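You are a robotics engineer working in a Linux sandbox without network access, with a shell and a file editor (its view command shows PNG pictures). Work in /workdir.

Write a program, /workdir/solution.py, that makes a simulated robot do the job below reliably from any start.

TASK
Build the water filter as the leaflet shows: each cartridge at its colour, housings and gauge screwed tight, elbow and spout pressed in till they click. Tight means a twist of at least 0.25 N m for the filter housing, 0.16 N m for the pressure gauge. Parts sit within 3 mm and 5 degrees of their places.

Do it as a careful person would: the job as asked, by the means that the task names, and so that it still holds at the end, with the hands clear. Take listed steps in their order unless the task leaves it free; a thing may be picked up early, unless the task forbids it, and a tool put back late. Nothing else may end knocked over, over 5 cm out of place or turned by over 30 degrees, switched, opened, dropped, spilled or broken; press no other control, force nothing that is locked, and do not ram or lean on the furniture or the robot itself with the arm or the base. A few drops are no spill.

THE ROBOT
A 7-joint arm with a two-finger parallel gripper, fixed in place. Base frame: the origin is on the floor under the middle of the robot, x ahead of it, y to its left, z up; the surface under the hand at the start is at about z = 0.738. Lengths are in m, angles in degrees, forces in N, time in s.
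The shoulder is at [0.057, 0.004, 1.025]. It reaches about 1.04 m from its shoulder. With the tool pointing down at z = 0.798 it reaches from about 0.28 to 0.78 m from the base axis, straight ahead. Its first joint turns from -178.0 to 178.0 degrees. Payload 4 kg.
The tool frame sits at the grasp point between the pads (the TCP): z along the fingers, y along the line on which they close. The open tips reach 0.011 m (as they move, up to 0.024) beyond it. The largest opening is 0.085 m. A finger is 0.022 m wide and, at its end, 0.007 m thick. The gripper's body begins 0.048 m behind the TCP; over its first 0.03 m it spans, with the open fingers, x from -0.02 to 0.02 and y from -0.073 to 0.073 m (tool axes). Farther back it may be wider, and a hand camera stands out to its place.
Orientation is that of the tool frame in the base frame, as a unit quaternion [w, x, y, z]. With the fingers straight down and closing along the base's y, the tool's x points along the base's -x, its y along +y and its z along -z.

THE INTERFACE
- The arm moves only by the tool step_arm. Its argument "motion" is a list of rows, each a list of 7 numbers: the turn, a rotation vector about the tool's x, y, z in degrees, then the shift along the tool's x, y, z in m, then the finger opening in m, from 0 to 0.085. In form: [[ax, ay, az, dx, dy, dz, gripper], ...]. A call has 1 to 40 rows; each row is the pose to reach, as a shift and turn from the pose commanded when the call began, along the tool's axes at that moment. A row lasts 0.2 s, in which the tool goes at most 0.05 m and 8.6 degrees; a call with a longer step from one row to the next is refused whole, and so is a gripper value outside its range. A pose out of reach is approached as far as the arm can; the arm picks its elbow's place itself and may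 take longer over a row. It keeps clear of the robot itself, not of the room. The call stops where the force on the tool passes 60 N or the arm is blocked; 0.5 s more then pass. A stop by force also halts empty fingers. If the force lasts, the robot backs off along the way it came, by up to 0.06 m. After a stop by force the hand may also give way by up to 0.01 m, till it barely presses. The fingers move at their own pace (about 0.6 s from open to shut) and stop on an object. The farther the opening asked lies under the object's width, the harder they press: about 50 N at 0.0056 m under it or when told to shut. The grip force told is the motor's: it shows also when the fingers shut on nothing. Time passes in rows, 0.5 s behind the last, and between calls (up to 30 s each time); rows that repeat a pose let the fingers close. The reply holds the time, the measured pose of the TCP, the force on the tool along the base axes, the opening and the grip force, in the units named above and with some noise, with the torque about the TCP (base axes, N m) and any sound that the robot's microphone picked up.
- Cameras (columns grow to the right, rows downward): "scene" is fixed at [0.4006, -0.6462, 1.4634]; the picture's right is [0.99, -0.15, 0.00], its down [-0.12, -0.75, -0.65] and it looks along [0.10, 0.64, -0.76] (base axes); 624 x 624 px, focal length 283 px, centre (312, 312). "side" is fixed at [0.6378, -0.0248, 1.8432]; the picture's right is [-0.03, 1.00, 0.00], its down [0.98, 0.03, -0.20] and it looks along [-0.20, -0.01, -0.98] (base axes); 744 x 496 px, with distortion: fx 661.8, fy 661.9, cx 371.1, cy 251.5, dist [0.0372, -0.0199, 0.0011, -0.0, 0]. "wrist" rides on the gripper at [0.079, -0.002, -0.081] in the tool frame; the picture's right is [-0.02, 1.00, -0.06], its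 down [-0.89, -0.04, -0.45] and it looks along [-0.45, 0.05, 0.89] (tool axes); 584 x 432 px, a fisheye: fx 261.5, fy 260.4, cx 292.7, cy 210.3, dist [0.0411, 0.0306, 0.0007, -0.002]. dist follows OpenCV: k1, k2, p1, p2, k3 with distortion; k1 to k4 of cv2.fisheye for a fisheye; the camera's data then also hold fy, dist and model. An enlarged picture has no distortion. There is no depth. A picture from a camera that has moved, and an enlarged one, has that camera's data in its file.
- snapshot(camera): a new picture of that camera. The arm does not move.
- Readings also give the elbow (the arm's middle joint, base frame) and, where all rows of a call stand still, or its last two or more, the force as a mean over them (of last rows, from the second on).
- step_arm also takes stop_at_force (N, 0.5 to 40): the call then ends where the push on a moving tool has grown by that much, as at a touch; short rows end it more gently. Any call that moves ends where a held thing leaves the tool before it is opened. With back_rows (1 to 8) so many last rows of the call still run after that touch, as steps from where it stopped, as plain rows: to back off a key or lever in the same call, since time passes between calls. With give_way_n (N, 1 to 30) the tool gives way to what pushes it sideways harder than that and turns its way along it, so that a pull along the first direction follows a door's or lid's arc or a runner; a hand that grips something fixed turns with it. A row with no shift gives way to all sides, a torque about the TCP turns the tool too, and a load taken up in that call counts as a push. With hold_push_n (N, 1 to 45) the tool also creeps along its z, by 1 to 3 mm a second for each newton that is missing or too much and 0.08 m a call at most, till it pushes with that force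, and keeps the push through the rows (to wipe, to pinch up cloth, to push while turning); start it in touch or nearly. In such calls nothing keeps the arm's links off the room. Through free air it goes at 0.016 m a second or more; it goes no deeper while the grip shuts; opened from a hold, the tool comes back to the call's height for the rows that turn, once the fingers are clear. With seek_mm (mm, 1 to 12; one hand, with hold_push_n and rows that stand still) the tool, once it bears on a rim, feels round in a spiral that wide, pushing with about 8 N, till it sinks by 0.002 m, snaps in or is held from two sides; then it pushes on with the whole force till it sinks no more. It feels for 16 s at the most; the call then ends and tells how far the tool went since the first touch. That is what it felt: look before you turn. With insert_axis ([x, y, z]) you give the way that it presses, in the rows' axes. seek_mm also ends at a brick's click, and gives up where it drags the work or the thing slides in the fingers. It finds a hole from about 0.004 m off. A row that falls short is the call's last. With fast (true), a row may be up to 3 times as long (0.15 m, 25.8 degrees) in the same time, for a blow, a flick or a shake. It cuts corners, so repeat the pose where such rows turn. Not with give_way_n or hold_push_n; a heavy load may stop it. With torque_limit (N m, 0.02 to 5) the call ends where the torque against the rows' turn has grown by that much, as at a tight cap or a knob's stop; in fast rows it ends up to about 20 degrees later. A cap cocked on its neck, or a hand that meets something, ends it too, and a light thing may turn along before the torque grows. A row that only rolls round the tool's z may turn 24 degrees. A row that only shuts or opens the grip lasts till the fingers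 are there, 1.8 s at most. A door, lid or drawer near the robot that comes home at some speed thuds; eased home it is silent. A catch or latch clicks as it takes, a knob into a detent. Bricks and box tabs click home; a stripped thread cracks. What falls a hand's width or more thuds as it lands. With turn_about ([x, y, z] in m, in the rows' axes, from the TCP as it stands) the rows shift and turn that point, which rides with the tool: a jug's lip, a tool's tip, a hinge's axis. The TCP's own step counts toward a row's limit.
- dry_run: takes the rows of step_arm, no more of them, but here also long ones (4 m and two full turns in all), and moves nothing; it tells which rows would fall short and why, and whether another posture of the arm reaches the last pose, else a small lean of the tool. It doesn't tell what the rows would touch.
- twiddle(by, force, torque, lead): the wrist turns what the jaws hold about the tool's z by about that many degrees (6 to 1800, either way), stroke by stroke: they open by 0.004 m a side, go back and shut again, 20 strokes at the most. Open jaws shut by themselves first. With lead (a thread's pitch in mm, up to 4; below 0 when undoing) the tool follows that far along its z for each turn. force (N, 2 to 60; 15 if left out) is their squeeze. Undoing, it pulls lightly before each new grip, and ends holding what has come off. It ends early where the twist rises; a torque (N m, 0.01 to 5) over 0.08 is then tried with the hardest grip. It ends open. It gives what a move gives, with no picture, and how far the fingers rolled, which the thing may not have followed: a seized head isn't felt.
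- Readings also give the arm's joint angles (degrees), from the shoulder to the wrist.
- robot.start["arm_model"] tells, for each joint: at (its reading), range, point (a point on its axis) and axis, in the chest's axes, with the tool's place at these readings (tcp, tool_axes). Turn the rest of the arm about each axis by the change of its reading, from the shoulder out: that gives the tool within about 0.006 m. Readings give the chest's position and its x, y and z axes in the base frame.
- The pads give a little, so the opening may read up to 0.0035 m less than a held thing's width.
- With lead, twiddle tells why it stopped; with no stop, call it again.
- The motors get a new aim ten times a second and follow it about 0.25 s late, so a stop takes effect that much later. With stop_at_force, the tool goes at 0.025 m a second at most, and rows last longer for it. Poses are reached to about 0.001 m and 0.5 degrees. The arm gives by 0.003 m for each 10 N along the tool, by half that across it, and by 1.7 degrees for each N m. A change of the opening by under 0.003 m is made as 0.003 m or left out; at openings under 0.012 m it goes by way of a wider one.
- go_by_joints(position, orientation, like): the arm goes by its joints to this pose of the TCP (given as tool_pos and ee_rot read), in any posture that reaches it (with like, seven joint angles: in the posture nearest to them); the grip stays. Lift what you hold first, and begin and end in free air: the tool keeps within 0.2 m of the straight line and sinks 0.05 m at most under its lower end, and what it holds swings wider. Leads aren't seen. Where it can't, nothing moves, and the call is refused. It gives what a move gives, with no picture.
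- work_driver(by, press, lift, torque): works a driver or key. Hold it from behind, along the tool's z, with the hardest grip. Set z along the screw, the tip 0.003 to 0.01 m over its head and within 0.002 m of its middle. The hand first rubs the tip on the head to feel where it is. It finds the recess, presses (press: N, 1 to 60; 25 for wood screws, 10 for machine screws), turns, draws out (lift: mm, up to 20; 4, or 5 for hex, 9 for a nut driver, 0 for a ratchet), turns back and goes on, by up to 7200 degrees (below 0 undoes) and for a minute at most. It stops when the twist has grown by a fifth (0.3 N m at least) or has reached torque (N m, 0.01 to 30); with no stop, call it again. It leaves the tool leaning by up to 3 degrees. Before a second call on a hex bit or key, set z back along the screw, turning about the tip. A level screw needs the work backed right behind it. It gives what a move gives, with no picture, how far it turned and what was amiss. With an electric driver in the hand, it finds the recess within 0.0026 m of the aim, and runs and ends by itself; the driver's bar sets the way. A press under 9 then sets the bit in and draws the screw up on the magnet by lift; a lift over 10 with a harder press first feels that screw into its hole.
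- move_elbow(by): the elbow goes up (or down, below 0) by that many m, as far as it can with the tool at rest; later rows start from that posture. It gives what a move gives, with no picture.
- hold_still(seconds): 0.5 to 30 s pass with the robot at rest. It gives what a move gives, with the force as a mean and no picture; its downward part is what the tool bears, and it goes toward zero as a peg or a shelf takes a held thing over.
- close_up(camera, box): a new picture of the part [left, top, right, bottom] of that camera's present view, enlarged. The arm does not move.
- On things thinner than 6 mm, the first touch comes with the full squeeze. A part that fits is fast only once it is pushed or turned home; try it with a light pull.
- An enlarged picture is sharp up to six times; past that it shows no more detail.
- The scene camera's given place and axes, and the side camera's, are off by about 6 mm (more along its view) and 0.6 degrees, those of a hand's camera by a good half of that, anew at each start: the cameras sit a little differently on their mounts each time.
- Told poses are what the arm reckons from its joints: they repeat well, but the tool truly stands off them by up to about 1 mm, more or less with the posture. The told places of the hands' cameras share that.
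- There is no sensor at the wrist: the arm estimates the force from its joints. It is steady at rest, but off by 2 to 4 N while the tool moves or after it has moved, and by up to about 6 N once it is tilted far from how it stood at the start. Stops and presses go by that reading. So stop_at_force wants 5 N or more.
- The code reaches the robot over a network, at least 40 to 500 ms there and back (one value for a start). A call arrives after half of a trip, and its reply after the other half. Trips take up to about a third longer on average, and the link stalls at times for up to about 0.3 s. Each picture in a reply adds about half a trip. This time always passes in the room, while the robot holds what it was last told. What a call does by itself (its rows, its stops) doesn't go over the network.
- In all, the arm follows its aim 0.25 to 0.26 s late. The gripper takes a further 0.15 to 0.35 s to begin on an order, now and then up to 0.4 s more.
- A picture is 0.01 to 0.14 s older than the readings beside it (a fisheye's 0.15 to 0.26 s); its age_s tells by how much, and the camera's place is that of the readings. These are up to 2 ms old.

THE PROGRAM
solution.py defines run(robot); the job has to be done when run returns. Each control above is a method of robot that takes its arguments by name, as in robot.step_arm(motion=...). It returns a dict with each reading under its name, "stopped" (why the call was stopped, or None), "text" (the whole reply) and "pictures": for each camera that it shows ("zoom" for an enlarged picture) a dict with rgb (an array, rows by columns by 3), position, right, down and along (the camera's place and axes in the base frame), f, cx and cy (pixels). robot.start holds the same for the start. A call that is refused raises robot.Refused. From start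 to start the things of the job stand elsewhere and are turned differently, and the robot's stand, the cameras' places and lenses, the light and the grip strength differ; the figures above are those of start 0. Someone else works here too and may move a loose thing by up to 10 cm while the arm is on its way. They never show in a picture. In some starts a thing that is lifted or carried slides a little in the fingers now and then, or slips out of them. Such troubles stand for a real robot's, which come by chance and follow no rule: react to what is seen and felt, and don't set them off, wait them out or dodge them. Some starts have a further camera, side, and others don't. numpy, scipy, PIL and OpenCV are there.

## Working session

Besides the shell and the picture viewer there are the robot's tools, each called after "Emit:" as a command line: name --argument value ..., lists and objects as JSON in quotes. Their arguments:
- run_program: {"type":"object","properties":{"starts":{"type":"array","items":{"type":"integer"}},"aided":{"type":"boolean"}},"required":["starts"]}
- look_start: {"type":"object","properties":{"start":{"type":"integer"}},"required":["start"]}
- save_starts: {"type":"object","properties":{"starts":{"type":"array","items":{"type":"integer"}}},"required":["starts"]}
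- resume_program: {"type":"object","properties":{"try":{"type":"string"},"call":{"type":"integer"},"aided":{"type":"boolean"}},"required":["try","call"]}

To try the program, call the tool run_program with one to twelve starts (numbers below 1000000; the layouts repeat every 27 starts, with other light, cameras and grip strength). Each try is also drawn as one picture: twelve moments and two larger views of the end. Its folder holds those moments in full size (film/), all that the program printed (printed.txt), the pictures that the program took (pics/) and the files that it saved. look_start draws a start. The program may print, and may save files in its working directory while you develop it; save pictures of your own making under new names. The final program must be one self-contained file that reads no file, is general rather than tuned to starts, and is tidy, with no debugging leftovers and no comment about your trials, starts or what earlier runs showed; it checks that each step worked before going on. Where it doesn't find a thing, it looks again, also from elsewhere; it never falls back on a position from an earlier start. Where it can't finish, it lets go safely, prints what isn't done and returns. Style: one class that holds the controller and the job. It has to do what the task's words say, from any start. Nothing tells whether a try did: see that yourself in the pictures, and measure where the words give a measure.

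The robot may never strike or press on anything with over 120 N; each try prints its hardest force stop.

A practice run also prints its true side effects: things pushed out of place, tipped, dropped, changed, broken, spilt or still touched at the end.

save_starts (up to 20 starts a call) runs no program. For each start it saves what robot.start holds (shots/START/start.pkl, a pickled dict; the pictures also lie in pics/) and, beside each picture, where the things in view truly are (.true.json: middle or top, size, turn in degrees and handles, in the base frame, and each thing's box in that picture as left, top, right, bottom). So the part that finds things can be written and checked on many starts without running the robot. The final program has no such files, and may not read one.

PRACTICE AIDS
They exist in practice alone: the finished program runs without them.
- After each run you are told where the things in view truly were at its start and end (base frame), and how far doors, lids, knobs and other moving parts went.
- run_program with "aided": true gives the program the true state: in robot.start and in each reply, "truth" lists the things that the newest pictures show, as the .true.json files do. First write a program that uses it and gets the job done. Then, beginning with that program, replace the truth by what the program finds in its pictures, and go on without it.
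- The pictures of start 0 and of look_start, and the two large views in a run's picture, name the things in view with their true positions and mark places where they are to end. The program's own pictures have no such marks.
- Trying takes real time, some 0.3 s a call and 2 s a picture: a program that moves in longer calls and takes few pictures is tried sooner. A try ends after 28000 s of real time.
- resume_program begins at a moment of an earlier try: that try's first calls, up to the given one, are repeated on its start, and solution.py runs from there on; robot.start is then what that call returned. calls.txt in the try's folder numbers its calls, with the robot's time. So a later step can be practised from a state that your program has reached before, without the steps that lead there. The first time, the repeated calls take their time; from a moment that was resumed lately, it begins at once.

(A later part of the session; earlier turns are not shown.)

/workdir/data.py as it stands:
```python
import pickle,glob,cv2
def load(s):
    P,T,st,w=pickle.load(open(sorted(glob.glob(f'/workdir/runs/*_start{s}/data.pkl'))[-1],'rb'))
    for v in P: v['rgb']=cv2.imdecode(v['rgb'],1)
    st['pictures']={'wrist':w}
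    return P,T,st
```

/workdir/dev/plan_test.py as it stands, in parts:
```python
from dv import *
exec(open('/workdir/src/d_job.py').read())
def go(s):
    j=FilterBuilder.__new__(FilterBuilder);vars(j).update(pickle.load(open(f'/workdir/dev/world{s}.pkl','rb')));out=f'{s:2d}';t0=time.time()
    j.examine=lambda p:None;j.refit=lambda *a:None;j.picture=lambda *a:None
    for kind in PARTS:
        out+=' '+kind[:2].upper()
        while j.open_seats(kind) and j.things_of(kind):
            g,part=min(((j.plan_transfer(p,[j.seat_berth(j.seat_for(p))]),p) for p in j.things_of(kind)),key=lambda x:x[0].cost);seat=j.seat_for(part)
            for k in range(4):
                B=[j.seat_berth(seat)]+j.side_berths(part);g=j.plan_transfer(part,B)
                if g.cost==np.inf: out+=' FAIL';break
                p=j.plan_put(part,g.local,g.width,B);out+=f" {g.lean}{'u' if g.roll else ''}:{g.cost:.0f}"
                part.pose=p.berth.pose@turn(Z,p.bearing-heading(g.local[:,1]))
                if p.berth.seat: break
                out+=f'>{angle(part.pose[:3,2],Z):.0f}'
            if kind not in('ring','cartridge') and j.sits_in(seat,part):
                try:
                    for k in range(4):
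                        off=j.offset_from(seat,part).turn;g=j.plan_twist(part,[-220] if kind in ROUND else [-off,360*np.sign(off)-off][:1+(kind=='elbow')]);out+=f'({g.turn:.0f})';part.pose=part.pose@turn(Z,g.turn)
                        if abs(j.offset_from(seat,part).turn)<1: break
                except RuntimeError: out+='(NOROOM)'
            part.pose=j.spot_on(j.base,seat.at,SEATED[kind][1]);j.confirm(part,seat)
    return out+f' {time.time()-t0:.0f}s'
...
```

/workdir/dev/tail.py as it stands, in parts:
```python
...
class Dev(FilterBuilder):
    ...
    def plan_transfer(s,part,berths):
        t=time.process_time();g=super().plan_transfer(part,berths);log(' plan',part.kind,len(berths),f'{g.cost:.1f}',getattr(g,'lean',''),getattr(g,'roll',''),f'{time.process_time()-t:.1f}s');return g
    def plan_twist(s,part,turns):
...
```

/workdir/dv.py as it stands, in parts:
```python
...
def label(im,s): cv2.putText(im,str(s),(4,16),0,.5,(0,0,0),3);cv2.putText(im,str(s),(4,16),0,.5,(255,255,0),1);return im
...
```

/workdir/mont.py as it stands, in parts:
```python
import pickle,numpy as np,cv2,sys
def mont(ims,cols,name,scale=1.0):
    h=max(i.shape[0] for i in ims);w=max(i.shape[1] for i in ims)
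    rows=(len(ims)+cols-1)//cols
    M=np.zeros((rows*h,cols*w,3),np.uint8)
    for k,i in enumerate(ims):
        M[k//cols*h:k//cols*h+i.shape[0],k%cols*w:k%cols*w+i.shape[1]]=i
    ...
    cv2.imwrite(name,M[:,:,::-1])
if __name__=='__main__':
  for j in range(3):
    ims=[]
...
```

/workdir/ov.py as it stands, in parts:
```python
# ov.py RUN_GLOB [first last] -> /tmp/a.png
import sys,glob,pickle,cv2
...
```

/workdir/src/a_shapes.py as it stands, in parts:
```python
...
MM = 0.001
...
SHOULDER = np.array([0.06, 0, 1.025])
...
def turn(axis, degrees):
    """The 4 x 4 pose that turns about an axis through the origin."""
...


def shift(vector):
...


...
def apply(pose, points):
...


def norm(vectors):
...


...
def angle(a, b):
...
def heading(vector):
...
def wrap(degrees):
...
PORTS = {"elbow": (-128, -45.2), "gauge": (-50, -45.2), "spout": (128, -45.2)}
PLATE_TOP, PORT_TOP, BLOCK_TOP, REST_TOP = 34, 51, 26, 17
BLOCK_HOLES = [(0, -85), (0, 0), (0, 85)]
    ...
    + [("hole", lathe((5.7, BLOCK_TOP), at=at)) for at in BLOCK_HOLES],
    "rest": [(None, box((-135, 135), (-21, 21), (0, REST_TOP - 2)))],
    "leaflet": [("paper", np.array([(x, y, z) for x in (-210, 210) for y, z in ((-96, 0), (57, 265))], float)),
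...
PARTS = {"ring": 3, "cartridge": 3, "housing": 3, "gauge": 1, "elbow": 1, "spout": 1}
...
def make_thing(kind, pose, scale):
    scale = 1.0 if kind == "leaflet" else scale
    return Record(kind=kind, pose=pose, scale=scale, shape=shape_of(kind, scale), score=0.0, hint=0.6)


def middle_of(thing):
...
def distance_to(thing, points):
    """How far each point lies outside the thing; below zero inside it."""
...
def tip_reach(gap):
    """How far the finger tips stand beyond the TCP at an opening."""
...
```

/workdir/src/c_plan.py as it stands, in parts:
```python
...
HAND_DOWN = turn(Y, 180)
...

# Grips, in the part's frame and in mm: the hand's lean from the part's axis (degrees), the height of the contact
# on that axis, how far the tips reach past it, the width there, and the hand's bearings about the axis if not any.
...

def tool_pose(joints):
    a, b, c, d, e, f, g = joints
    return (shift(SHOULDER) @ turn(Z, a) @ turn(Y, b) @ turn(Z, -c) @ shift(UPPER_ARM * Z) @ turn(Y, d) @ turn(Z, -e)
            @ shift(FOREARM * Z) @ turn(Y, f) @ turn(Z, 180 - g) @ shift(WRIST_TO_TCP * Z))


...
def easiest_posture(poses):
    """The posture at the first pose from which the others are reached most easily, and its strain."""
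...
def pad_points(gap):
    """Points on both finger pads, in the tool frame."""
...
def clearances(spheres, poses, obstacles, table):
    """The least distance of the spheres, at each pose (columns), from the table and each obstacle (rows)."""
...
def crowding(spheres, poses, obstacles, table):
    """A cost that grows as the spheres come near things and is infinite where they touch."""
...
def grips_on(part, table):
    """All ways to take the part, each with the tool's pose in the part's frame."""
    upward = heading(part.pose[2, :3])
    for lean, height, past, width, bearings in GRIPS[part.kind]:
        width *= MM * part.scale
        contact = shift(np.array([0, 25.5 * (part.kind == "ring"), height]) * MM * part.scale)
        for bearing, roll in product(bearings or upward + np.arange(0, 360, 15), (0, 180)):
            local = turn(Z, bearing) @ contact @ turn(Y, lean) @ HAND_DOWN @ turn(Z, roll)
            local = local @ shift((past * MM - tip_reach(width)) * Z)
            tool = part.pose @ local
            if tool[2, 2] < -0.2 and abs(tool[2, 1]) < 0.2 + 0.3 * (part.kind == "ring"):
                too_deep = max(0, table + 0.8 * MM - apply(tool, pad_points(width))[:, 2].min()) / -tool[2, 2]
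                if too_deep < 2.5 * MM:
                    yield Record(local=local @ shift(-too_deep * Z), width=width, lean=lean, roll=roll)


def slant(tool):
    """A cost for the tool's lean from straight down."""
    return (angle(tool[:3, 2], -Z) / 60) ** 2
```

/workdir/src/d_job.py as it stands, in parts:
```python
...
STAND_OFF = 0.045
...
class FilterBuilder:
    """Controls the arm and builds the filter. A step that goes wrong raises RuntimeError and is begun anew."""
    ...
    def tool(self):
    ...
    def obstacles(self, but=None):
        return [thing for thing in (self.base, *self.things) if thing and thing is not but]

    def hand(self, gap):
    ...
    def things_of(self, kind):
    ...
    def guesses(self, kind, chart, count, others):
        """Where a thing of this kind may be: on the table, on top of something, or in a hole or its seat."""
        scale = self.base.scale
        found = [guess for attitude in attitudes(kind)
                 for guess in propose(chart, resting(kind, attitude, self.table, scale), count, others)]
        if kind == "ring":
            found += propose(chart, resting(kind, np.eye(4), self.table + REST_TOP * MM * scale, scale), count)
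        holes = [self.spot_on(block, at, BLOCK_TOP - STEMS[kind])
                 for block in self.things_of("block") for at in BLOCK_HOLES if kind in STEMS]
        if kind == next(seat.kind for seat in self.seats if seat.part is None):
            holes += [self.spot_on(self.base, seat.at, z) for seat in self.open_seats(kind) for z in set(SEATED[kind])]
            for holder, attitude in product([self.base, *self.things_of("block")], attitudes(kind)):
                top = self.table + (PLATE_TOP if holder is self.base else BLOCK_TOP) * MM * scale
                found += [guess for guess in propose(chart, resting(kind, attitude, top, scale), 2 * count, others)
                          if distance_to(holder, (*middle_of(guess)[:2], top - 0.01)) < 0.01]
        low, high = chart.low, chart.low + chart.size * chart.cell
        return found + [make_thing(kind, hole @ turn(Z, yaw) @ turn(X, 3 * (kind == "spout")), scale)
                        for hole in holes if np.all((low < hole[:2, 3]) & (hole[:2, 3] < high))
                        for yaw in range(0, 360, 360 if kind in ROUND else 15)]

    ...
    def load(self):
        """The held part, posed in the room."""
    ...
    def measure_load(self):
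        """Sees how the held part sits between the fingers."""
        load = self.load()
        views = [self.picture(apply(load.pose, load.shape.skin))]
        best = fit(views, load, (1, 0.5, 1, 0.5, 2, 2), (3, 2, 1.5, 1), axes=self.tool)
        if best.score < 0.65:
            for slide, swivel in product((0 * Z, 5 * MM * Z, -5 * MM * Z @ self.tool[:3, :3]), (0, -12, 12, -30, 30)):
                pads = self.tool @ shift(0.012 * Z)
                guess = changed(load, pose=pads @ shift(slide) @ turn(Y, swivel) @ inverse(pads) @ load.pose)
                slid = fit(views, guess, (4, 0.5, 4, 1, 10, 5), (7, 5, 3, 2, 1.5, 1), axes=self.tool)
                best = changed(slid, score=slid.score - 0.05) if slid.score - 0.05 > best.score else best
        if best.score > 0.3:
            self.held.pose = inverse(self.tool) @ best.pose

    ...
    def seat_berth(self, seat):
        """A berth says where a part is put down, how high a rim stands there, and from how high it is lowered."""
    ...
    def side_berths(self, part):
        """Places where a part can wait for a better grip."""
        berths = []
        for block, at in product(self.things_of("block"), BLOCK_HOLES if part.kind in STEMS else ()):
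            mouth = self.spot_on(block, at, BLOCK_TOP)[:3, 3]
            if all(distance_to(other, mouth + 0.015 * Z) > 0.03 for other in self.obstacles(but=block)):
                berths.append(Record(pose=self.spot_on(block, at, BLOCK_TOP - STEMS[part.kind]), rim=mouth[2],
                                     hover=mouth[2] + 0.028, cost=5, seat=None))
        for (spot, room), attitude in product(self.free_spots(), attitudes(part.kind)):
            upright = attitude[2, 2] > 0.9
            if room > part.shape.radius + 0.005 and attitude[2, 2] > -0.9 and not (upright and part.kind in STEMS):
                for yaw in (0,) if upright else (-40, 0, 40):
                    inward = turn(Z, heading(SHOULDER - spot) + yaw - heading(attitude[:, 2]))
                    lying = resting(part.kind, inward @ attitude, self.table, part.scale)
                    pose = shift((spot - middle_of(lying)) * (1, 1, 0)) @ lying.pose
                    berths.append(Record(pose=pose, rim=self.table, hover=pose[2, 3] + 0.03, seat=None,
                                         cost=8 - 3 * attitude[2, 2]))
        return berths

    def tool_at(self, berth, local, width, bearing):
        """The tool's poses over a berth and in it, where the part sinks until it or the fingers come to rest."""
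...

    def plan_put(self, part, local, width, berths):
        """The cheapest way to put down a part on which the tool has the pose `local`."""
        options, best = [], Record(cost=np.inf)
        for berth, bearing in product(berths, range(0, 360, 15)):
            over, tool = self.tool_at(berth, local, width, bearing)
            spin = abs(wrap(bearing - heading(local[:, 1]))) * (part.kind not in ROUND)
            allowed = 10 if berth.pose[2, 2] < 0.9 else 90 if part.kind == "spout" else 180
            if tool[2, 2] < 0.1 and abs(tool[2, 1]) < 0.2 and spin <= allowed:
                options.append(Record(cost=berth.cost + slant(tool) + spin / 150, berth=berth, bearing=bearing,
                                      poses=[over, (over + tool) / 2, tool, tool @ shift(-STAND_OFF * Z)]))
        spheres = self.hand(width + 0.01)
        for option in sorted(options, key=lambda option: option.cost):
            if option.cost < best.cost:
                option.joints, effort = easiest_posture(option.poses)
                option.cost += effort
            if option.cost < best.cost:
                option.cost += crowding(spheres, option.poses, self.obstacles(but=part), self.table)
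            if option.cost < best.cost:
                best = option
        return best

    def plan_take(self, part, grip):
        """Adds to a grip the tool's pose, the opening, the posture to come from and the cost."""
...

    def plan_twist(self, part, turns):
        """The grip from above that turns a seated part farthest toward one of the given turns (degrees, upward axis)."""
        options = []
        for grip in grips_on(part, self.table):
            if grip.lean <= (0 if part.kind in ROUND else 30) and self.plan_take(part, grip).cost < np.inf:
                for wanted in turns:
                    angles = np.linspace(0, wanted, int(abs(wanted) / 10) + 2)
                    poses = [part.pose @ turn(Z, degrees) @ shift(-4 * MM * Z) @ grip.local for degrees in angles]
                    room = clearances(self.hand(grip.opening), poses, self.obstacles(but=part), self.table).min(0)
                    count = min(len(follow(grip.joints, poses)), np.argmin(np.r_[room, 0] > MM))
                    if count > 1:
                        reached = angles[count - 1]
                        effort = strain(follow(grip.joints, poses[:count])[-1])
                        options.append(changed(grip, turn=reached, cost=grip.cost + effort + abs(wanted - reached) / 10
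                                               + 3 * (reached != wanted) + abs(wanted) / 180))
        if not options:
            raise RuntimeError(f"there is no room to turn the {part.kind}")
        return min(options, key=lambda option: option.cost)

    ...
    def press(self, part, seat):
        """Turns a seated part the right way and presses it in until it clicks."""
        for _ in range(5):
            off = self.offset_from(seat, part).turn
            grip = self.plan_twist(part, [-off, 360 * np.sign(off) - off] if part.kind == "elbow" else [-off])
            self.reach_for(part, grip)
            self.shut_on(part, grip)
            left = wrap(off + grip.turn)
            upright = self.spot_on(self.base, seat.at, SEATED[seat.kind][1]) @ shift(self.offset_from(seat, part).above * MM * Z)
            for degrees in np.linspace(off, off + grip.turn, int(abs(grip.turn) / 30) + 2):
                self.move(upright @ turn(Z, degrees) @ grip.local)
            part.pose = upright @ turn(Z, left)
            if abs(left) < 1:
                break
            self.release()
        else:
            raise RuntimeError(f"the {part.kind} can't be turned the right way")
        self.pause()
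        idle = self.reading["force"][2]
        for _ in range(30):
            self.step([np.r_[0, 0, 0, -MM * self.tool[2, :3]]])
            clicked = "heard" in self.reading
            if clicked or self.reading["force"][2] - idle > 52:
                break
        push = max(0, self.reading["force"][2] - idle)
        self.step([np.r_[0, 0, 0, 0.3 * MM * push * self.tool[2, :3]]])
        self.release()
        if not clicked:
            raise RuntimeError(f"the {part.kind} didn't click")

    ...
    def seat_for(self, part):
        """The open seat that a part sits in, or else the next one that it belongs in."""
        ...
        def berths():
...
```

```bash
cd /workdir && python - <<'E'
import re
p='src/d_job.py';s=open(p).read()
s=s.replace("""        return [thing for thing in (self.base, *self.things) if thing and thing is not but]
""","""        \"\"\"All known things, leaving out one and, with a ring, the rest that it lies on.\"\"\"
        support = "rest" if but and but.kind == "ring" else None
        return [thing for thing in (self.base, *self.things) if thing and thing is not but and thing.kind != support]
""")
s=s.replace("self.table + REST_TOP * MM * scale","self.table + REST_TOP * MM")
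open(p,'w').write(s)
p='src/a_shapes.py';s=open(p).read()
s=s.replace("= 34, 51, 26, 17","= 34, 51, 26, 16").replace("(0, REST_TOP - 2)","(0, REST_TOP)")
s=s.replace('scale = 1.0 if kind == "leaflet" else scale','scale = 1.0 if kind in ("leaflet", "rest") else scale')
open(p,'w').write(s)
E
cat > dev/wd.py <<'E'
from dv import *
exec(compile(open('/workdir/src/d_job.py').read(),'/workdir/src/d_job.py','exec'))
def W(s):
    j=FilterBuilder.__new__(FilterBuilder);vars(j).update(pickle.load(open(f'/workdir/dev/world{s}.pkl','rb')))
    for t in [j.base]+j.things: t.shape=make_thing(t.kind,t.pose,t.scale).shape
    return j
def why(j,p):
    print(p.kind,'at',(middle_of(p)*1e3).astype(int),'r',round(norm((middle_of(p)-SHOULDER)[:2]),2),'tilt',round(angle(p.pose[:3,2],Z)),'axis rel',round(wrap(heading(p.pose[:,2])-heading(middle_of(p)-SHOULDER))),'low',round((apply(p.pose,p.shape.cloud)[:,2].min()-j.table)*1e3,1),
      [(o.kind,int(distance_to(o,apply(p.pose,p.shape.skin)).min()*1e3)) for o in j.obstacles(but=p) if distance_to(o,apply(p.pose,p.shape.skin)).min()<.1])
    G=[j.plan_take(p,g) for g in grips_on(p,j.table)];seat=j.seat_for(p);SB=j.side_berths(p)
    for lean in sorted({g.lean for g in G}):
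        H=[g for g in G if g.lean==lean];ok=[g for g in H if g.cost<np.inf]
        print('  ',lean,len(H),'reach',sum(g.joints is not None for g in H),'ok',len(ok),[(g.roll,round(g.cost,1),round(j.plan_put(p,g.local,g.width,[j.seat_berth(seat)]).cost,1),round(j.plan_put(p,g.local,g.width,SB).cost,1)) for g in sorted(ok,key=lambda g:g.cost)[:2]],end='')
        R=[g for g in H if g.joints is not None]
        if R and not ok:
            O=j.obstacles(but=p)+[p];C=[clearances(j.hand(g.width+.007),[g.tool@shift(-b*Z) for b in (0,.012,.025,.045)],O,j.table).min(1) for g in R];c=max(C,key=min)
            print([(n,round(x*1e3,1)) for n,x in zip(['table']+[o.kind for o in O],c) if x<.002],end='')
        print()
def plot(j,name='/tmp/a.png'):
    im=np.full((560,700,3),255,np.uint8)
    for t in sorted(j.obstacles(),key=lambda t:middle_of(t)[2]):
        for c in t.shape.corners:
            P=apply(t.pose,c);cv2.polylines(im,[cv2.convexHull(np.c_[420-P[:,1]*520,570-P[:,0]*520].astype(np.int32))],True,{'elbow':(0,0,255),'gauge':(255,0,0)}.get(t.kind,(0,0,0)))
    return im
E
cat > /tmp/t20.py <<'E'
exec(open('dev/wd.py').read())
np.set_printoptions(legacy='1.25')
for s,k in ((10,'gauge'),(18,'gauge'),(22,'gauge'),(1,'gauge'),(20,'gauge'),(1,'elbow'),(13,'elbow'),(17,'elbow'),(3,'housing')):
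    j=W(s);print('==',s)
    K=list(PARTS);j.things=[t for t in j.things if t.kind not in K[:K.index(k)]]
    for p in j.things_of(k): why(j,p)
mont([label(plot(W(s)),s) for s in (10,18,22,1,13,17,3,2)],3,'/tmp/a.png')
E
./py /tmp/t20.py
```

```text
== 10
gauge at [ 635 -229  757] r 0.62 tilt 178 axis rel -40 low -1.8 [('block', 56), ('spout', 99)]
   120 4 reach 2 ok 0 [][('table', 1.3), ('block', -1.8)]
   135 16 reach 6 ok 3 [(180, 1.2, inf, inf), (180, 1.2, inf, inf)]
   150 48 reach 32 ok 22 [(0, 0.5, inf, inf), (0, 0.5, inf, inf)]
   180 48 reach 48 ok 34 [(180, 0.1, inf, inf), (0, 0.1, inf, inf)]
== 18
gauge at [ 515 -255  767] r 0.52 tilt 179 axis rel -121 low -0.4 [('block', 52), ('elbow', 70)]
   135 48 reach 32 ok 12 [(180, 1.0, inf, inf), (180, 1.0, inf, inf)]
   150 48 reach 48 ok 41 [(0, 0.4, inf, inf), (0, 0.5, inf, inf)]
   180 48 reach 48 ok 48 [(180, 0.0, inf, inf), (0, 0.0, inf, inf)]
== 22
gauge at [ 587 -417  760] r 0.67 tilt 178 axis rel 140 low -1.5 [('block', 66), ('elbow', 46)]
   150 12 reach 10 ok 8 [(180, 0.4, inf, inf), (180, 0.5, inf, inf)]
   180 48 reach 48 ok 44 [(180, 0.1, inf, inf), (0, 0.1, inf, inf)]
== 1
gauge at [ 561 -360  758] r 0.62 tilt 177 axis rel -20 low -2.0 [('block', 59), ('elbow', 75)]
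   135 8 reach 2 ok 1 [(180, 1.2, inf, inf)]
   150 44 reach 30 ok 22 [(0, 0.5, inf, inf), (0, 0.5, inf, inf)]
   180 48 reach 48 ok 48 [(0, 0.1, inf, inf), (180, 0.1, inf, inf)]
== 20
gauge at [ 699 -333  762] r 0.72 tilt 180 axis rel 44 low 0.7 [('block', 53)]
   120 48 reach 22 ok 8 [(180, 1.6, inf, 8.3), (180, 1.6, inf, 8.3)]
   135 48 reach 22 ok 8 [(180, 0.8, inf, inf), (180, 0.9, inf, inf)]
   150 48 reach 22 ok 13 [(180, 0.3, inf, inf), (180, 0.5, inf, inf)]
   180 48 reach 48 ok 40 [(0, 0.7, inf, inf), (180, 0.7, inf, inf)]
== 1
elbow at [ 481 -260  746] r 0.5 tilt 90 axis rel -171 low 0.2 [('block', 1)]
   45 2 reach 0 ok 0 []
   60 2 reach 2 ok 0 [][('table', 2.0), ('block', -10.0)]
   75 2 reach 2 ok 0 [][('block', -10.1)]
   90 2 reach 2 ok 0 [][('block', -10.0)]
== 13
elbow at [ 387 -302  742] r 0.45 tilt 90 axis rel 97 low 0.7 [('block', 1)]
   45 2 reach 2 ok 0 [][('table', -0.1), ('block', -6.8)]
   60 2 reach 2 ok 0 [][('block', -7.1)]
   75 2 reach 2 ok 0 [][('block', -6.9)]
   90 2 reach 2 ok 0 [][('block', -6.4)]
== 17
elbow at [529 -56 738] r 0.47 tilt 90 axis rel -128 low -0.3 [('block', 1)]
   45 2 reach 2 ok 0 [][('table', -2.8), ('block', -9.5), ('elbow', 2.0)]
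   60 2 reach 2 ok 0 [][('table', 1.0), ('block', -10.2)]
   75 2 reach 2 ok 0 [][('table', 1.4), ('block', -9.8), ('elbow', 1.9)]
   90 2 reach 2 ok 0 [][('block', -9.6)]
== 3
housing at [492  -9 766] r 0.43 tilt 91 axis rel 113 low -0.4 [('base', 44), ('block', 30), ('housing', 68)]
   20 2 reach 2 ok 0 [][('base', -12.0)]
   35 2 reach 2 ok 1 [(180, 2.4, 0.6, 5.7)]
   45 2 reach 2 ok 1 [(180, 1.3, 0.9, 5.9)]
   60 2 reach 2 ok 2 [(180, 0.9, 1.3, 6.4), (0, 1.9, 1.5, 6.1)]
   75 2 reach 2 ok 2 [(0, 0.4, 2.1, 6.8), (180, 0.5, 1.9, 7.0)]
   90 2 reach 2 ok 2 [(180, 0.2, 2.8, 8.1), (0, 0.3, 2.8, 7.7)]
housing at [646  16 767] r 0.59 tilt 92 axis rel 88 low 0.4 [('base', 28), ('block', 40), ('housing', 67), ('spout', 62)]
   20 2 reach 2 ok 0 [][('base', -25.9)]
   35 2 reach 2 ok 0 [][('base', -1.0)]
   45 2 reach 2 ok 1 [(180, 2.0, 0.9, 5.9)]
   60 2 reach 2 ok 1 [(180, 0.8, 1.3, 6.4)]
   75 2 reach 2 ok 2 [(180, 0.5, 2.0, 7.0), (0, 0.5, 2.1, 6.7)]
   90 2 reach 2 ok 2 [(0, 0.2, 2.8, 7.7), (180, 0.3, 3.3, 8.1)]
housing at [898  50 766] r 0.84 tilt 90 axis rel 20 low -0.6 [('leaflet', 89)]
   20 2 reach 0 ok 0 []
   35 2 reach 0 ok 0 []
   45 2 reach 0 ok 0 []
   60 2 reach 0 ok 0 []
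   75 2 reach 0 ok 0 []
   90 2 reach 0 ok 0 []
```

View /tmp/a.png

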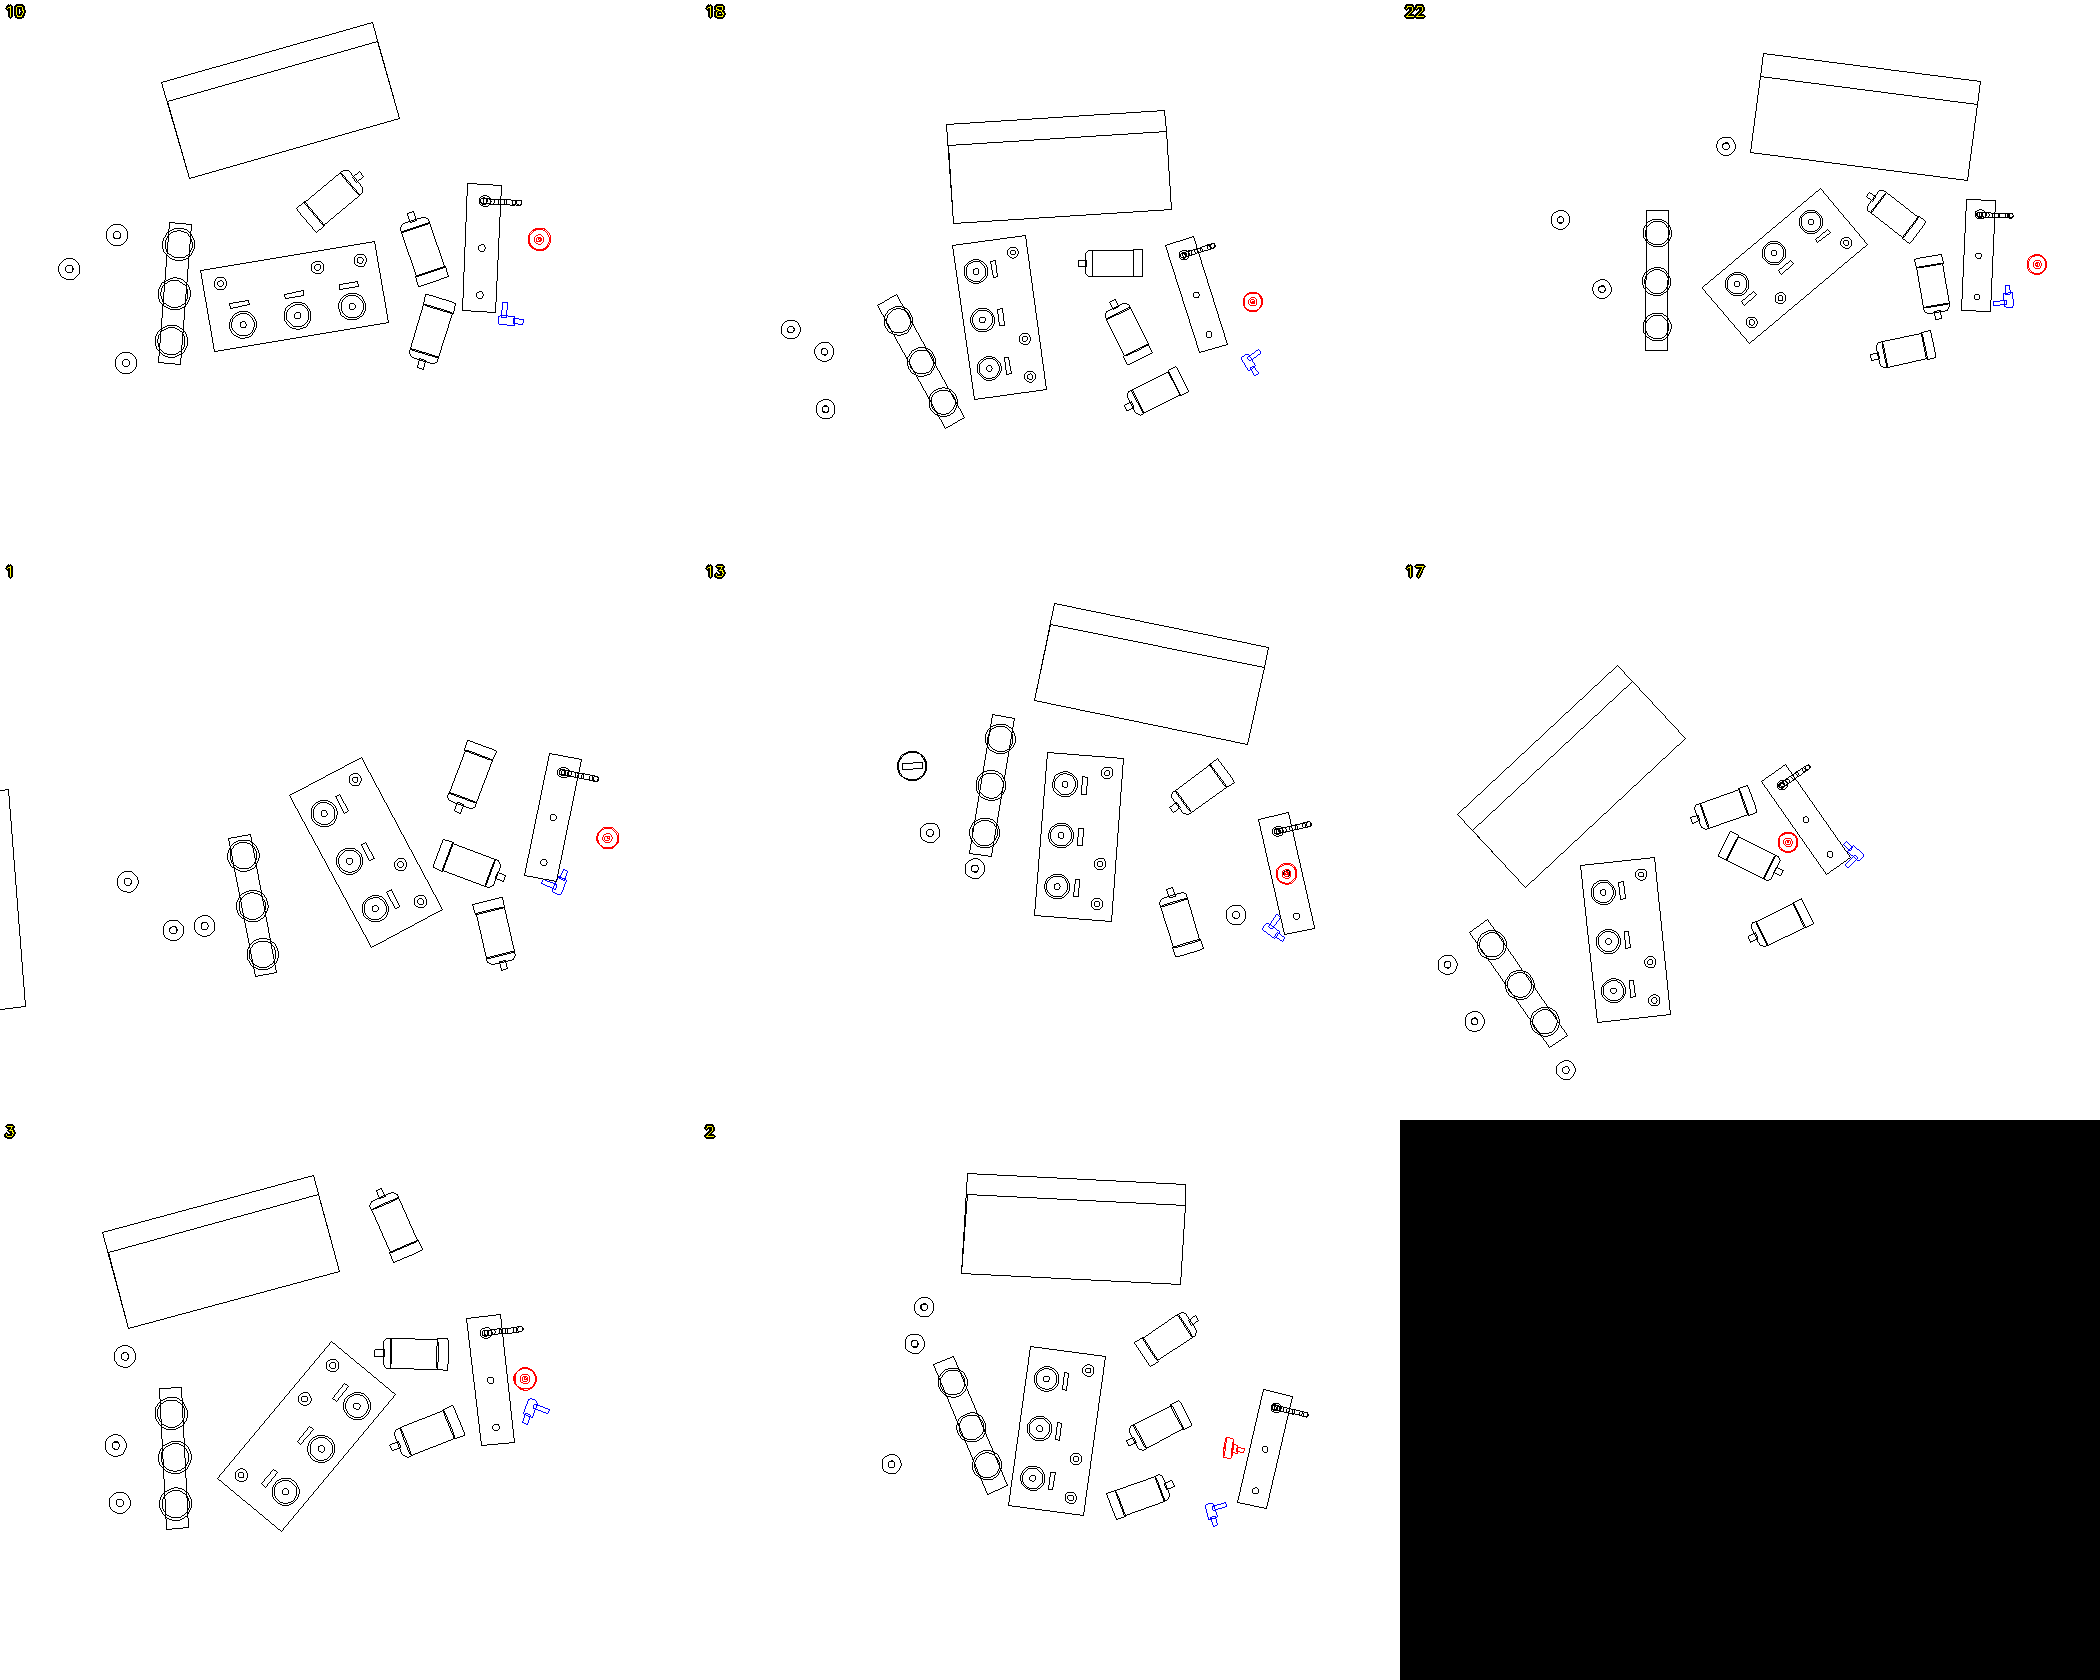

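```bash
cd /workdir && python - <<'E'
p='src/c_plan.py';s=open(p).read()
a=s.index("# Grips, in the part's frame");b=s.index("def tool_pose")
s=s[:a]+'''
def pinch(leans, contact, past, width, bearings=None, across=Y):
    """A kind of grip, in the part's frame and in mm.

    The fingers close `across` the part at the point `contact`, where it has that `width`, and their tips reach `past`
    it. The hand may lean about the closing line, and stand at the `bearings` round the part's axis (None for any).
    """
    frame = turn(np.cross(Y, across), 90)
    return [Record(frame=frame @ turn(Y, lean), contact=np.array(contact), past=past, width=width, bearings=bearings,
                   cost=angle(across, Y) / 60) for lean in leans]


GRIPS = {
    "ring": pinch([0], (0, 25.5, 2), 1.2, 7),
    "cartridge": pinch(range(0, 91, 15), 85 * Z, 9, 37) + pinch((105, 120, 135), 50 * Z, 9, 37),
    "housing": pinch([0], 105 * Z, 12, 53.6) + pinch((20, 35, 45, 60, 75, 90), 92 * Z, 10, 53.6)
    + pinch((105, 120, 135), 55 * Z, 10, 53.6),
    "gauge": pinch((0, 180), 31.5 * Z, 5, 40) + pinch(range(15, 91, 15), 31.5 * Z, 7, 40)
    + pinch([120], 24 * Z, 6.5, 40) + pinch((135, 150), 21.5 * Z, 10.5, 40),
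    "elbow": pinch(range(-30, 31, 15), (4, 0, 33), 8, 17.5, range(-22, 23, 11))
    + pinch([45], 11 * Z, 0, 17.5) + pinch([60], 14.5 * Z, 2.5, 17.5) + pinch((75, 90), 16.5 * Z, 5, 17.5)
    + pinch(range(60, 136, 15), 22 * Z, 4, 17.5)
    + [grip for x in (-5, 0, 6) for grip in pinch((-9, 9, 171, 189), (x, 0, 22.3), 6, 44.6, [0], across=Z)]
    + [grip for z in (29, 34.5, 40) for grip in pinch((-90, 90), (-11.5, 0, z), 6, 40.7, [0], across=X)],
    "spout": pinch((0, 25), 124 * Z, 10, 9, (-90, 90)) + pinch([50], 95 * Z, 8, 9)
    + pinch([45], 38 * Z, 0, 18) + pinch([60], 40 * Z, 3, 18) + pinch((90, 120), 42 * Z, 5, 18),
}


'''+s[b:]
a=s.index("    upward = heading(part.pose");b=s.index("def slant")
s=s[:a]+'''    upward = heading(part.pose[2, :3])
    for (index, style), roll in product(enumerate(GRIPS[part.kind]), (0, 180)):
        width = style.width * MM * part.scale
        for bearing in style.bearings or upward + np.arange(0, 360, 15):
            local = (turn(Z, bearing) @ shift(style.contact * MM * part.scale) @ style.frame @ HAND_DOWN @ turn(Z, roll)
                     @ shift((style.past * MM - tip_reach(width)) * Z))
            tool = part.pose @ local
            if tool[2, 2] < -0.2 and abs(tool[2, 1]) < 0.2 + 0.3 * (part.kind == "ring"):
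                too_deep = max(0, table + 0.8 * MM - apply(tool, pad_points(width))[:, 2].min()) / -tool[2, 2]
                if too_deep < 4 * MM:
                    yield Record(local=local @ shift(-too_deep * Z), width=width, family=(index, roll),
                                 cost=style.cost + too_deep / 0.005)


'''+s[b:]
open(p,'w').write(s)

p='src/d_job.py';s=open(p).read()
s=s.replace("for yaw in (0,) if upright else (-40, 0, 40):","for yaw in (0,) if upright else range(-90, 91, 30):")
s=s.replace("cost=8 - 3 * attitude[2, 2]))","cost=8 - 3 * attitude[2, 2] + abs(yaw) / 90))")
a=s.index("    def plan_put");b=s.index("    def plan_twist")
s=s[:a]+'''    def plan_put(self, part, local, width, berths, limit=np.inf):
        """The cheapest way, under a limit, to put down a part on which the tool has the pose `local`."""
        best, spheres = Record(cost=limit), self.hand(width + 0.01)
        for berth, bearing in product(berths, range(0, 360, 15)):
            spin = abs(wrap(bearing - heading(local[:, 1]))) * (part.kind not in ROUND)
            if part.kind not in ROUND and berth.pose[2, 2] < 0.9:
                bearing, spin = bearing + heading(local[:, 1]), 360 * bearing
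            if berth.cost >= best.cost or spin > (90 if part.kind == "spout" else 180):
                continue
            over, tool = self.tool_at(berth, local, width, bearing)
            poses = [over, (over + tool) / 2, tool, tool @ shift(-STAND_OFF * Z)]
            cost = berth.cost + slant(tool) + spin / 150
            if tool[2, 2] < 0.1 and abs(tool[2, 1]) < 0.2 and cost < best.cost:
                joints, effort = easiest_posture(poses)
                if cost + effort < best.cost:
                    cost += effort + crowding(spheres, poses, self.obstacles(but=part), self.table)
                    best = Record(cost=cost, berth=berth, bearing=bearing, joints=joints) if cost < best.cost else best
        return best

    def plan_take(self, part, grip):
        """Adds to a grip the tool's pose, the opening, the posture to come from and the cost."""
        grip.tool = part.pose @ grip.local
        way_in = [grip.tool @ shift(-back * Z) for back in (STAND_OFF, 0.025, 0.012, 0)]
        grip.joints, effort = easiest_posture([way_in[0], grip.tool, shift(0.03 * Z) @ grip.tool])
        grip.cost += effort
        if grip.cost < np.inf:
            others = self.obstacles(but=part)
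            cost, grip.opening = min((crowding(self.hand(grip.width + spare), way_in, others, self.table) + extra,
                                      grip.width + spare) for spare, extra in ((0.014, 0), (0.007, 0.7)))
            grip.cost += cost + slant(grip.tool)
            own = clearances(self.hand(grip.width + 3 * MM), way_in, [part], 0).min()
            if part.kind != "ring" and own < -0.5 * MM:
                grip.cost = np.inf
        return grip

    def plan_transfer(self, part, berths):
        """The cheapest grip by which a part can be both taken and put down in one of the berths."""
        best, tried = Record(cost=np.inf), set()
        for grip in sorted((self.plan_take(part, grip) for grip in grips_on(part, self.table)), key=lambda g: g.cost):
            family = grip.family if part.kind in ROUND else id(grip)
            if grip.cost < best.cost and family not in tried:
                tried.add(family)
                grip.cost += self.plan_put(part, grip.local, grip.width, berths, best.cost).cost
                best = grip if grip.cost < best.cost else best
        return best

'''+s[b:]
s=s.replace("if grip.lean <= (0 if part.kind in ROUND else 30) and self.plan_take(part, grip).cost < np.inf:",
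 "from_above = angle(grip.local[:3, 2], -Z) < (1 if part.kind in ROUND else 31)\n            if from_above and self.plan_take(part, grip).cost < np.inf:")
open(p,'w').write(s)
import re
p='dev/plan_test.py';s=open(p).read()
s=s.replace("from dv import *\nexec(open('/workdir/src/d_job.py').read())","exec(open('/workdir/dev/wd.py').read())")
s=s.replace("j=FilterBuilder.__new__(FilterBuilder);vars(j).update(pickle.load(open(f'/workdir/dev/world{s}.pkl','rb')));","j=W(s);")
s=s.replace("""{g.lean}{'u' if g.roll else ''}""","""{angle(g.local[:3,2],-Z):.0f}{'u' if g.family[1] else ''}""")
open(p,'w').write(s)
p='dev/wd.py';s=open(p).read()
s=s.replace("g.lean","g.family[0]").replace("g.roll","g.family[1]")
open(p,'w').write(s)
p='dev/tail.py';s=open(p).read()
s=s.replace("getattr(g,'lean',''),getattr(g,'roll','')","(g.family,round(angle(g.local[:3,2],-Z))) if g.cost<np.inf else ''").replace("g.lean,","g.family,")
open(p,'w').write(s)
E
time ./py dev/plan_test.py
```

```text
 4 RI 0:2 0:2 0:2 CA 0u:0 15:0 30:1 HO 60:2(-220) 75:2(-220) 90:3(-220) GA 0:1(-115) EL 60:4(-128) SP 0u:0(0) 38s
 5 RI 0:2 0:2 0u:2 CA 0:0 15:0 30:1 HO 0u:0(-220) 60:2(-220) 75:3(-220) GA 0:0(-220) EL 45u:3(-69) SP 25:1(0) 41s
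 7 RI 0:2 0u:2 0:2 CA 0:0 15:0 30:1 HO 45u:2(-220) 75:2(-220) 75u:3(-220) GA 0u:1(-201) EL 45u:4(111) SP 0:0(-0) 44s
 9 RI 0:2 0:2 0u:2 CA 0u:0 15:0 30:1 HO 60u:3(-220) 60:2(-220) 75u:2(-220) GA 30:1(-96) EL 60:4(-145) SP 0:0(-0) 36s
10 RI 0:2 0u:2 0:2 CA 0u:0 30:1 30:1 HO 75:2(-220) 90u:3(-220) 90:3(-220) GA 120u:10>90 45u:2(-220) EL 75:4(-68) SP 0u:0(0) 42s
15 RI 0:2 0:2 0:2 CA 0:0 15:0 30:1 HO 60u:2(-220) 60:2(-220) 90u:3(-220) GA 0:0(-67) EL 45u:4(-115) SP 0:1(0) 44s
16 RI 0u:2 0u:2 0:2 CA 0u:0 0u:0 30:1 HO 60:2(-220) 60u:2(-220) 90:3(-220) GA 0:0(-191) EL 60:4(-70) SP 0u:0(0) 45s
18 RI 0u:2 0u:2 0u:2 CA 0u:0 0:0 15:0 HO 45u:2(-220) 60:2(-220) 20u:3(-220) GA 120u:10>90 60u:2(-67) EL 45u:4(132)(9) SP 0u:0(0) 46s
20 RI 0u:2 0:2 0:2 CA 0:0 0u:0 15:0 HO 45u:2(-220) 60:2(-220) 75u:3(-220) GA 120u:10>90 75:3(-163) EL 75:5(156) SP 25u:1(-0) 42s
22 RI 0u:2 0:2 0u:2 CA 0u:0 15:0 15:1 HO 35u:2(-220) 45u:2(-220) 75:2(-220) GA 120u:10>90 60u:3(-57) EL 60u:4(-99) SP 25u:1(-30) 43s
23 RI 0:2 0u:2 0u:2 CA 0:0 0u:0 15:0 HO 0u:0(-220) 60u:2(-220) 60u:3(-220) GA 0:1(-105) EL 75:6(-145) SP 25u:1(0) 47s
24 RI 0:2 0:2 0u:2 CA 0u:0 15:0 30:1 HO 75:2(-220) 60:2(-220) 90:3(-220) GA 120u:10>90 75:3(-115) EL 45u:3(8) SP 0:0(0) 38s
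 1 RI 0:2 0:2 0:2 CA 0:0 0u:0 0:1 HO 45u:2(-220) 90u:3(-220) 45u:2(-220) GA 120u:11>90 45u:2(-220) EL 90:10>90 45u:3(141) SP 25:1(0) 51s
 2 RI 0:2 0:2 0u:2 CA 0:0 15:0 15:1 HO 45u:2(-220) 60:2(-220) 75:3(-220) GA 45u:2(-201) EL 45u:4(94)(47) SP 0:0(-0) 43s
 3 RI 0:2 0:2 0u:2 CA 0:0 15:0 30:1 HO 60u:2(-220) 75u:3(-220) 120:10>90 75u:2(-220) GA 0:0(-220) EL 60:5(-70) SP 0u:0(0) 42s
 8 RI 0:2 0:2 0:2 CA 0:0 15:0 15:0 HO 0u:0(-220) 45u:2(-220) 35u:2(-220) GA 30:2(-191) EL 60u:4(-69) SP 0:1(-0) 44s
13 RI 0:2 0:2 0u:2 CA 0:0 0u:0 0:0 HO 20:1(-220) 45u:2(-220) 45:2(-220) GA 0u:0(-201) EL 90u:10>90 45u:3(96) SP 0u:0(0) 52s
17 RI 0u:2 0u:2 0:2 CA 0u:0 0:0 15:0 HO 45:2(-220) 45u:2(-220) 75:4(-220) GA 0:1(-124) EL 90:12>90 45u:3(-59)(-10) SP 0:0(0) 47s
real	6m35.601s
user	12m57.674s
sys	0m2.366s
```

```bash
cd /workdir && python - <<'E'
p='src/d_job.py';s=open(p).read()
s=s.replace("product((0 * Z, 5 * MM * Z, -5 * MM * Z @ self.tool[:3, :3]), (0, -12, 12, -30, 30))","product(5 * MM * np.array([0 * Z, Z, X, -X]), (0, -12, 12, -30, 30))")
s=s.replace('clicked = "heard" in self.reading','clicked = bool(self.reading.get("heard"))')
open(p,'w').write(s)
E
./mk dev 'MAXSET=1'
```

```text
(no output)
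```

Emit:
run_program --starts '[4,5,24]' --aided true

```text
start 4: the program ran to its end; ended at 253 s after 133 calls; force stops 0; side effects: none; picture: runs/019_start4/film.png
truly, at the start (base frame, m): filter base middle [0.492, 0.217, 0.761], turned -67.0 degrees; sealing ring middle [0.401, 0.517, 0.75], turned 70.0 degrees; white cartridge middle [0.363, 0.609, 0.781], turned 87.0 degrees; sealing ring middle [0.493, 0.479, 0.75], turned -134.0 degrees; black cartridge middle [0.59, 0.594, 0.781], turned 144.0 degrees; sealing ring middle [0.579, 0.448, 0.75], turned -131.0 degrees; orange cartridge middle [0.505, 0.565, 0.781], turned -44.0 degrees; filter housing middle [0.368, 0.093, 0.759], turned 84.0 degrees; filter housing middle [0.513, -0.028, 0.759], turned -14.0 degrees; filter housing middle [0.703, 0.07, 0.759], turned -19.0 degrees; pressure gauge middle [0.532, -0.114, 0.75], turned 26.0 degrees; inlet elbow middle [0.439, -0.075, 0.738], turned 59.0 degrees; swan-neck spout middle [0.627, -0.22, 0.819], turned -7.0 degrees; fitting block middle [0.545, -0.179, 0.744], turned -97.0 degrees
truly, at the end (base frame, m): filter base middle [0.492, 0.217, 0.761], turned -67.0 degrees; sealing ring middle [0.403, 0.51, 0.75], turned 70.0 degrees; white cartridge middle [0.363, 0.609, 0.781], turned 87.0 degrees; sealing ring middle [0.524, 0.229, 0.779], turned -146.0 degrees; black cartridge middle [0.59, 0.594, 0.781], turned 144.0 degrees; sealing ring middle [0.582, 0.441, 0.75], turned -131.0 degrees; orange cartridge middle [0.505, 0.565, 0.781], turned -44.0 degrees; filter housing middle [0.368, 0.093, 0.759], turned 84.0 degrees; filter housing middle [0.513, -0.028, 0.759], turned -14.0 degrees; filter housing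 middle [0.703, 0.07, 0.759], turned -19.0 degrees; pressure gauge middle [0.532, -0.114, 0.75], turned 26.0 degrees; inlet elbow middle [0.439, -0.075, 0.738], turned 59.0 degrees; swan-neck spout middle [0.627, -0.22, 0.819], turned -7.0 degrees; fitting block middle [0.545, -0.179, 0.744], turned -97.0 degrees
Looking again: the ring isn't where it was seen
Looking again: it found no way there; nothing moved
enough

start 5: the program ran to its end; ended at 789 s after 416 calls; force stops 0; side effects: wf housing1 is still touched; picture: runs/019_start5/film.png
truly, at the start (base frame, m): filter base middle [0.623, 0.098, 0.77], turned 70.0 degrees; sealing ring middle [0.496, 0.394, 0.757], turned -107.0 degrees; white cartridge middle [0.803, 0.399, 0.791], turned -53.0 degrees; sealing ring middle [0.583, 0.374, 0.757], turned -82.0 degrees; black cartridge middle [0.467, 0.508, 0.791], turned 152.0 degrees; sealing ring middle [0.668, 0.354, 0.757], turned 66.0 degrees; orange cartridge middle [0.56, 0.48, 0.791], turned 64.0 degrees; filter housing middle [0.376, -0.074, 0.768], turned 39.0 degrees; filter housing middle [0.506, -0.126, 0.768], turned -11.0 degrees; filter housing middle [0.628, -0.148, 0.807], turned -29.0 degrees; pressure gauge middle [0.448, -0.298, 0.759], turned 96.0 degrees; inlet elbow middle [0.336, -0.122, 0.746], turned -27.0 degrees; swan-neck spout middle [0.621, -0.258, 0.829], turned -5.0 degrees; fitting block middle [0.536, -0.22, 0.753], turned -95.0 degrees
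truly, at the end (base frame, m): filter base middle [0.623, 0.098, 0.77], turned 70.0 degrees; sealing ring middle [0.554, 0.012, 0.776], turned -139.0 degrees; white cartridge middle [0.555, 0.013, 0.826], turned 12.0 degrees; sealing ring middle [0.588, 0.109, 0.776], turned -108.0 degrees; black cartridge middle [0.589, 0.11, 0.826], turned 118.0 degrees; sealing ring middle [0.623, 0.207, 0.776], turned 34.0 degrees; orange cartridge middle [0.623, 0.207, 0.826], turned 40.0 degrees; filter housing middle [0.376, -0.074, 0.768], turned 39.0 degrees; filter housing middle [0.505, -0.126, 0.803], turned -1.0 degrees; filter housing middle [0.589, 0.11, 0.846], turned -119.0 degrees; pressure gauge middle [0.448, -0.298, 0.759], turned 96.0 degrees; inlet elbow middle [0.336, -0.122, 0.747], turned -27.0 degrees; swan-neck spout middle [0.621, -0.259, 0.829], turned -5.0 degrees; fitting block middle [0.536, -0.22, 0.753], turned -95.0 degrees
Looking again: the housing isn't where it was seen
Looking again: there is no clear path
enough

start 24: the program ran to its end; ended at 147 s after 72 calls; force stops 0; side effects: none; picture: runs/019_start24/film.png
truly, at the start (base frame, m): filter base middle [0.603, 0.203, 0.771], turned -89.0 degrees; sealing ring middle [0.38, 0.417, 0.76], turned 102.0 degrees; white cartridge middle [0.744, 0.447, 0.791], turned 105.0 degrees; sealing ring middle [0.476, 0.428, 0.76], turned -81.0 degrees; black cartridge middle [0.648, 0.481, 0.791], turned -164.0 degrees; sealing ring middle [0.568, 0.44, 0.76], turned -78.0 degrees; orange cartridge middle [0.384, 0.596, 0.791], turned -72.0 degrees; filter housing middle [0.435, 0.103, 0.769], turned 19.0 degrees; filter housing middle [0.56, -0.031, 0.769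], turned 126.0 degrees; filter housing middle [0.743, -0.08, 0.769], turned -67.0 degrees; pressure gauge middle [0.631, -0.255, 0.761], turned 101.0 degrees; inlet elbow middle [0.397, -0.144, 0.749], turned 136.0 degrees; swan-neck spout middle [0.668, -0.164, 0.828], turned 10.0 degrees; seal rest middle [0.474, 0.429, 0.75], turned -83.0 degrees; leaflet middle [0.915, 0.235, 0.874], turned -89.0 degrees; fitting block middle [0.58, -0.149, 0.754], turned -80.0 degrees
truly, at the end (base frame, m): filter base middle [0.603, 0.203, 0.771], turned -89.0 degrees; sealing ring middle [0.38, 0.417, 0.76], turned 102.0 degrees; white cartridge middle [0.744, 0.447, 0.791], turned 105.0 degrees; sealing ring middle [0.476, 0.428, 0.76], turned -81.0 degrees; black cartridge middle [0.648, 0.481, 0.791], turned -164.0 degrees; sealing ring middle [0.568, 0.44, 0.76], turned -78.0 degrees; orange cartridge middle [0.384, 0.596, 0.791], turned -72.0 degrees; filter housing middle [0.435, 0.103, 0.769], turned 19.0 degrees; filter housing middle [0.56, -0.031, 0.769], turned 126.0 degrees; filter housing middle [0.743, -0.08, 0.769], turned -67.0 degrees; pressure gauge middle [0.631, -0.255, 0.761], turned 101.0 degrees; inlet elbow middle [0.397, -0.144, 0.749], turned 136.0 degrees; swan-neck spout middle [0.668, -0.164, 0.828], turned 10.0 degrees; seal rest middle [0.474, 0.429, 0.75], turned -83.0 degrees
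Looking again: it found no way there; nothing moved
Looking again: it found no way there; nothing moved
enough
```

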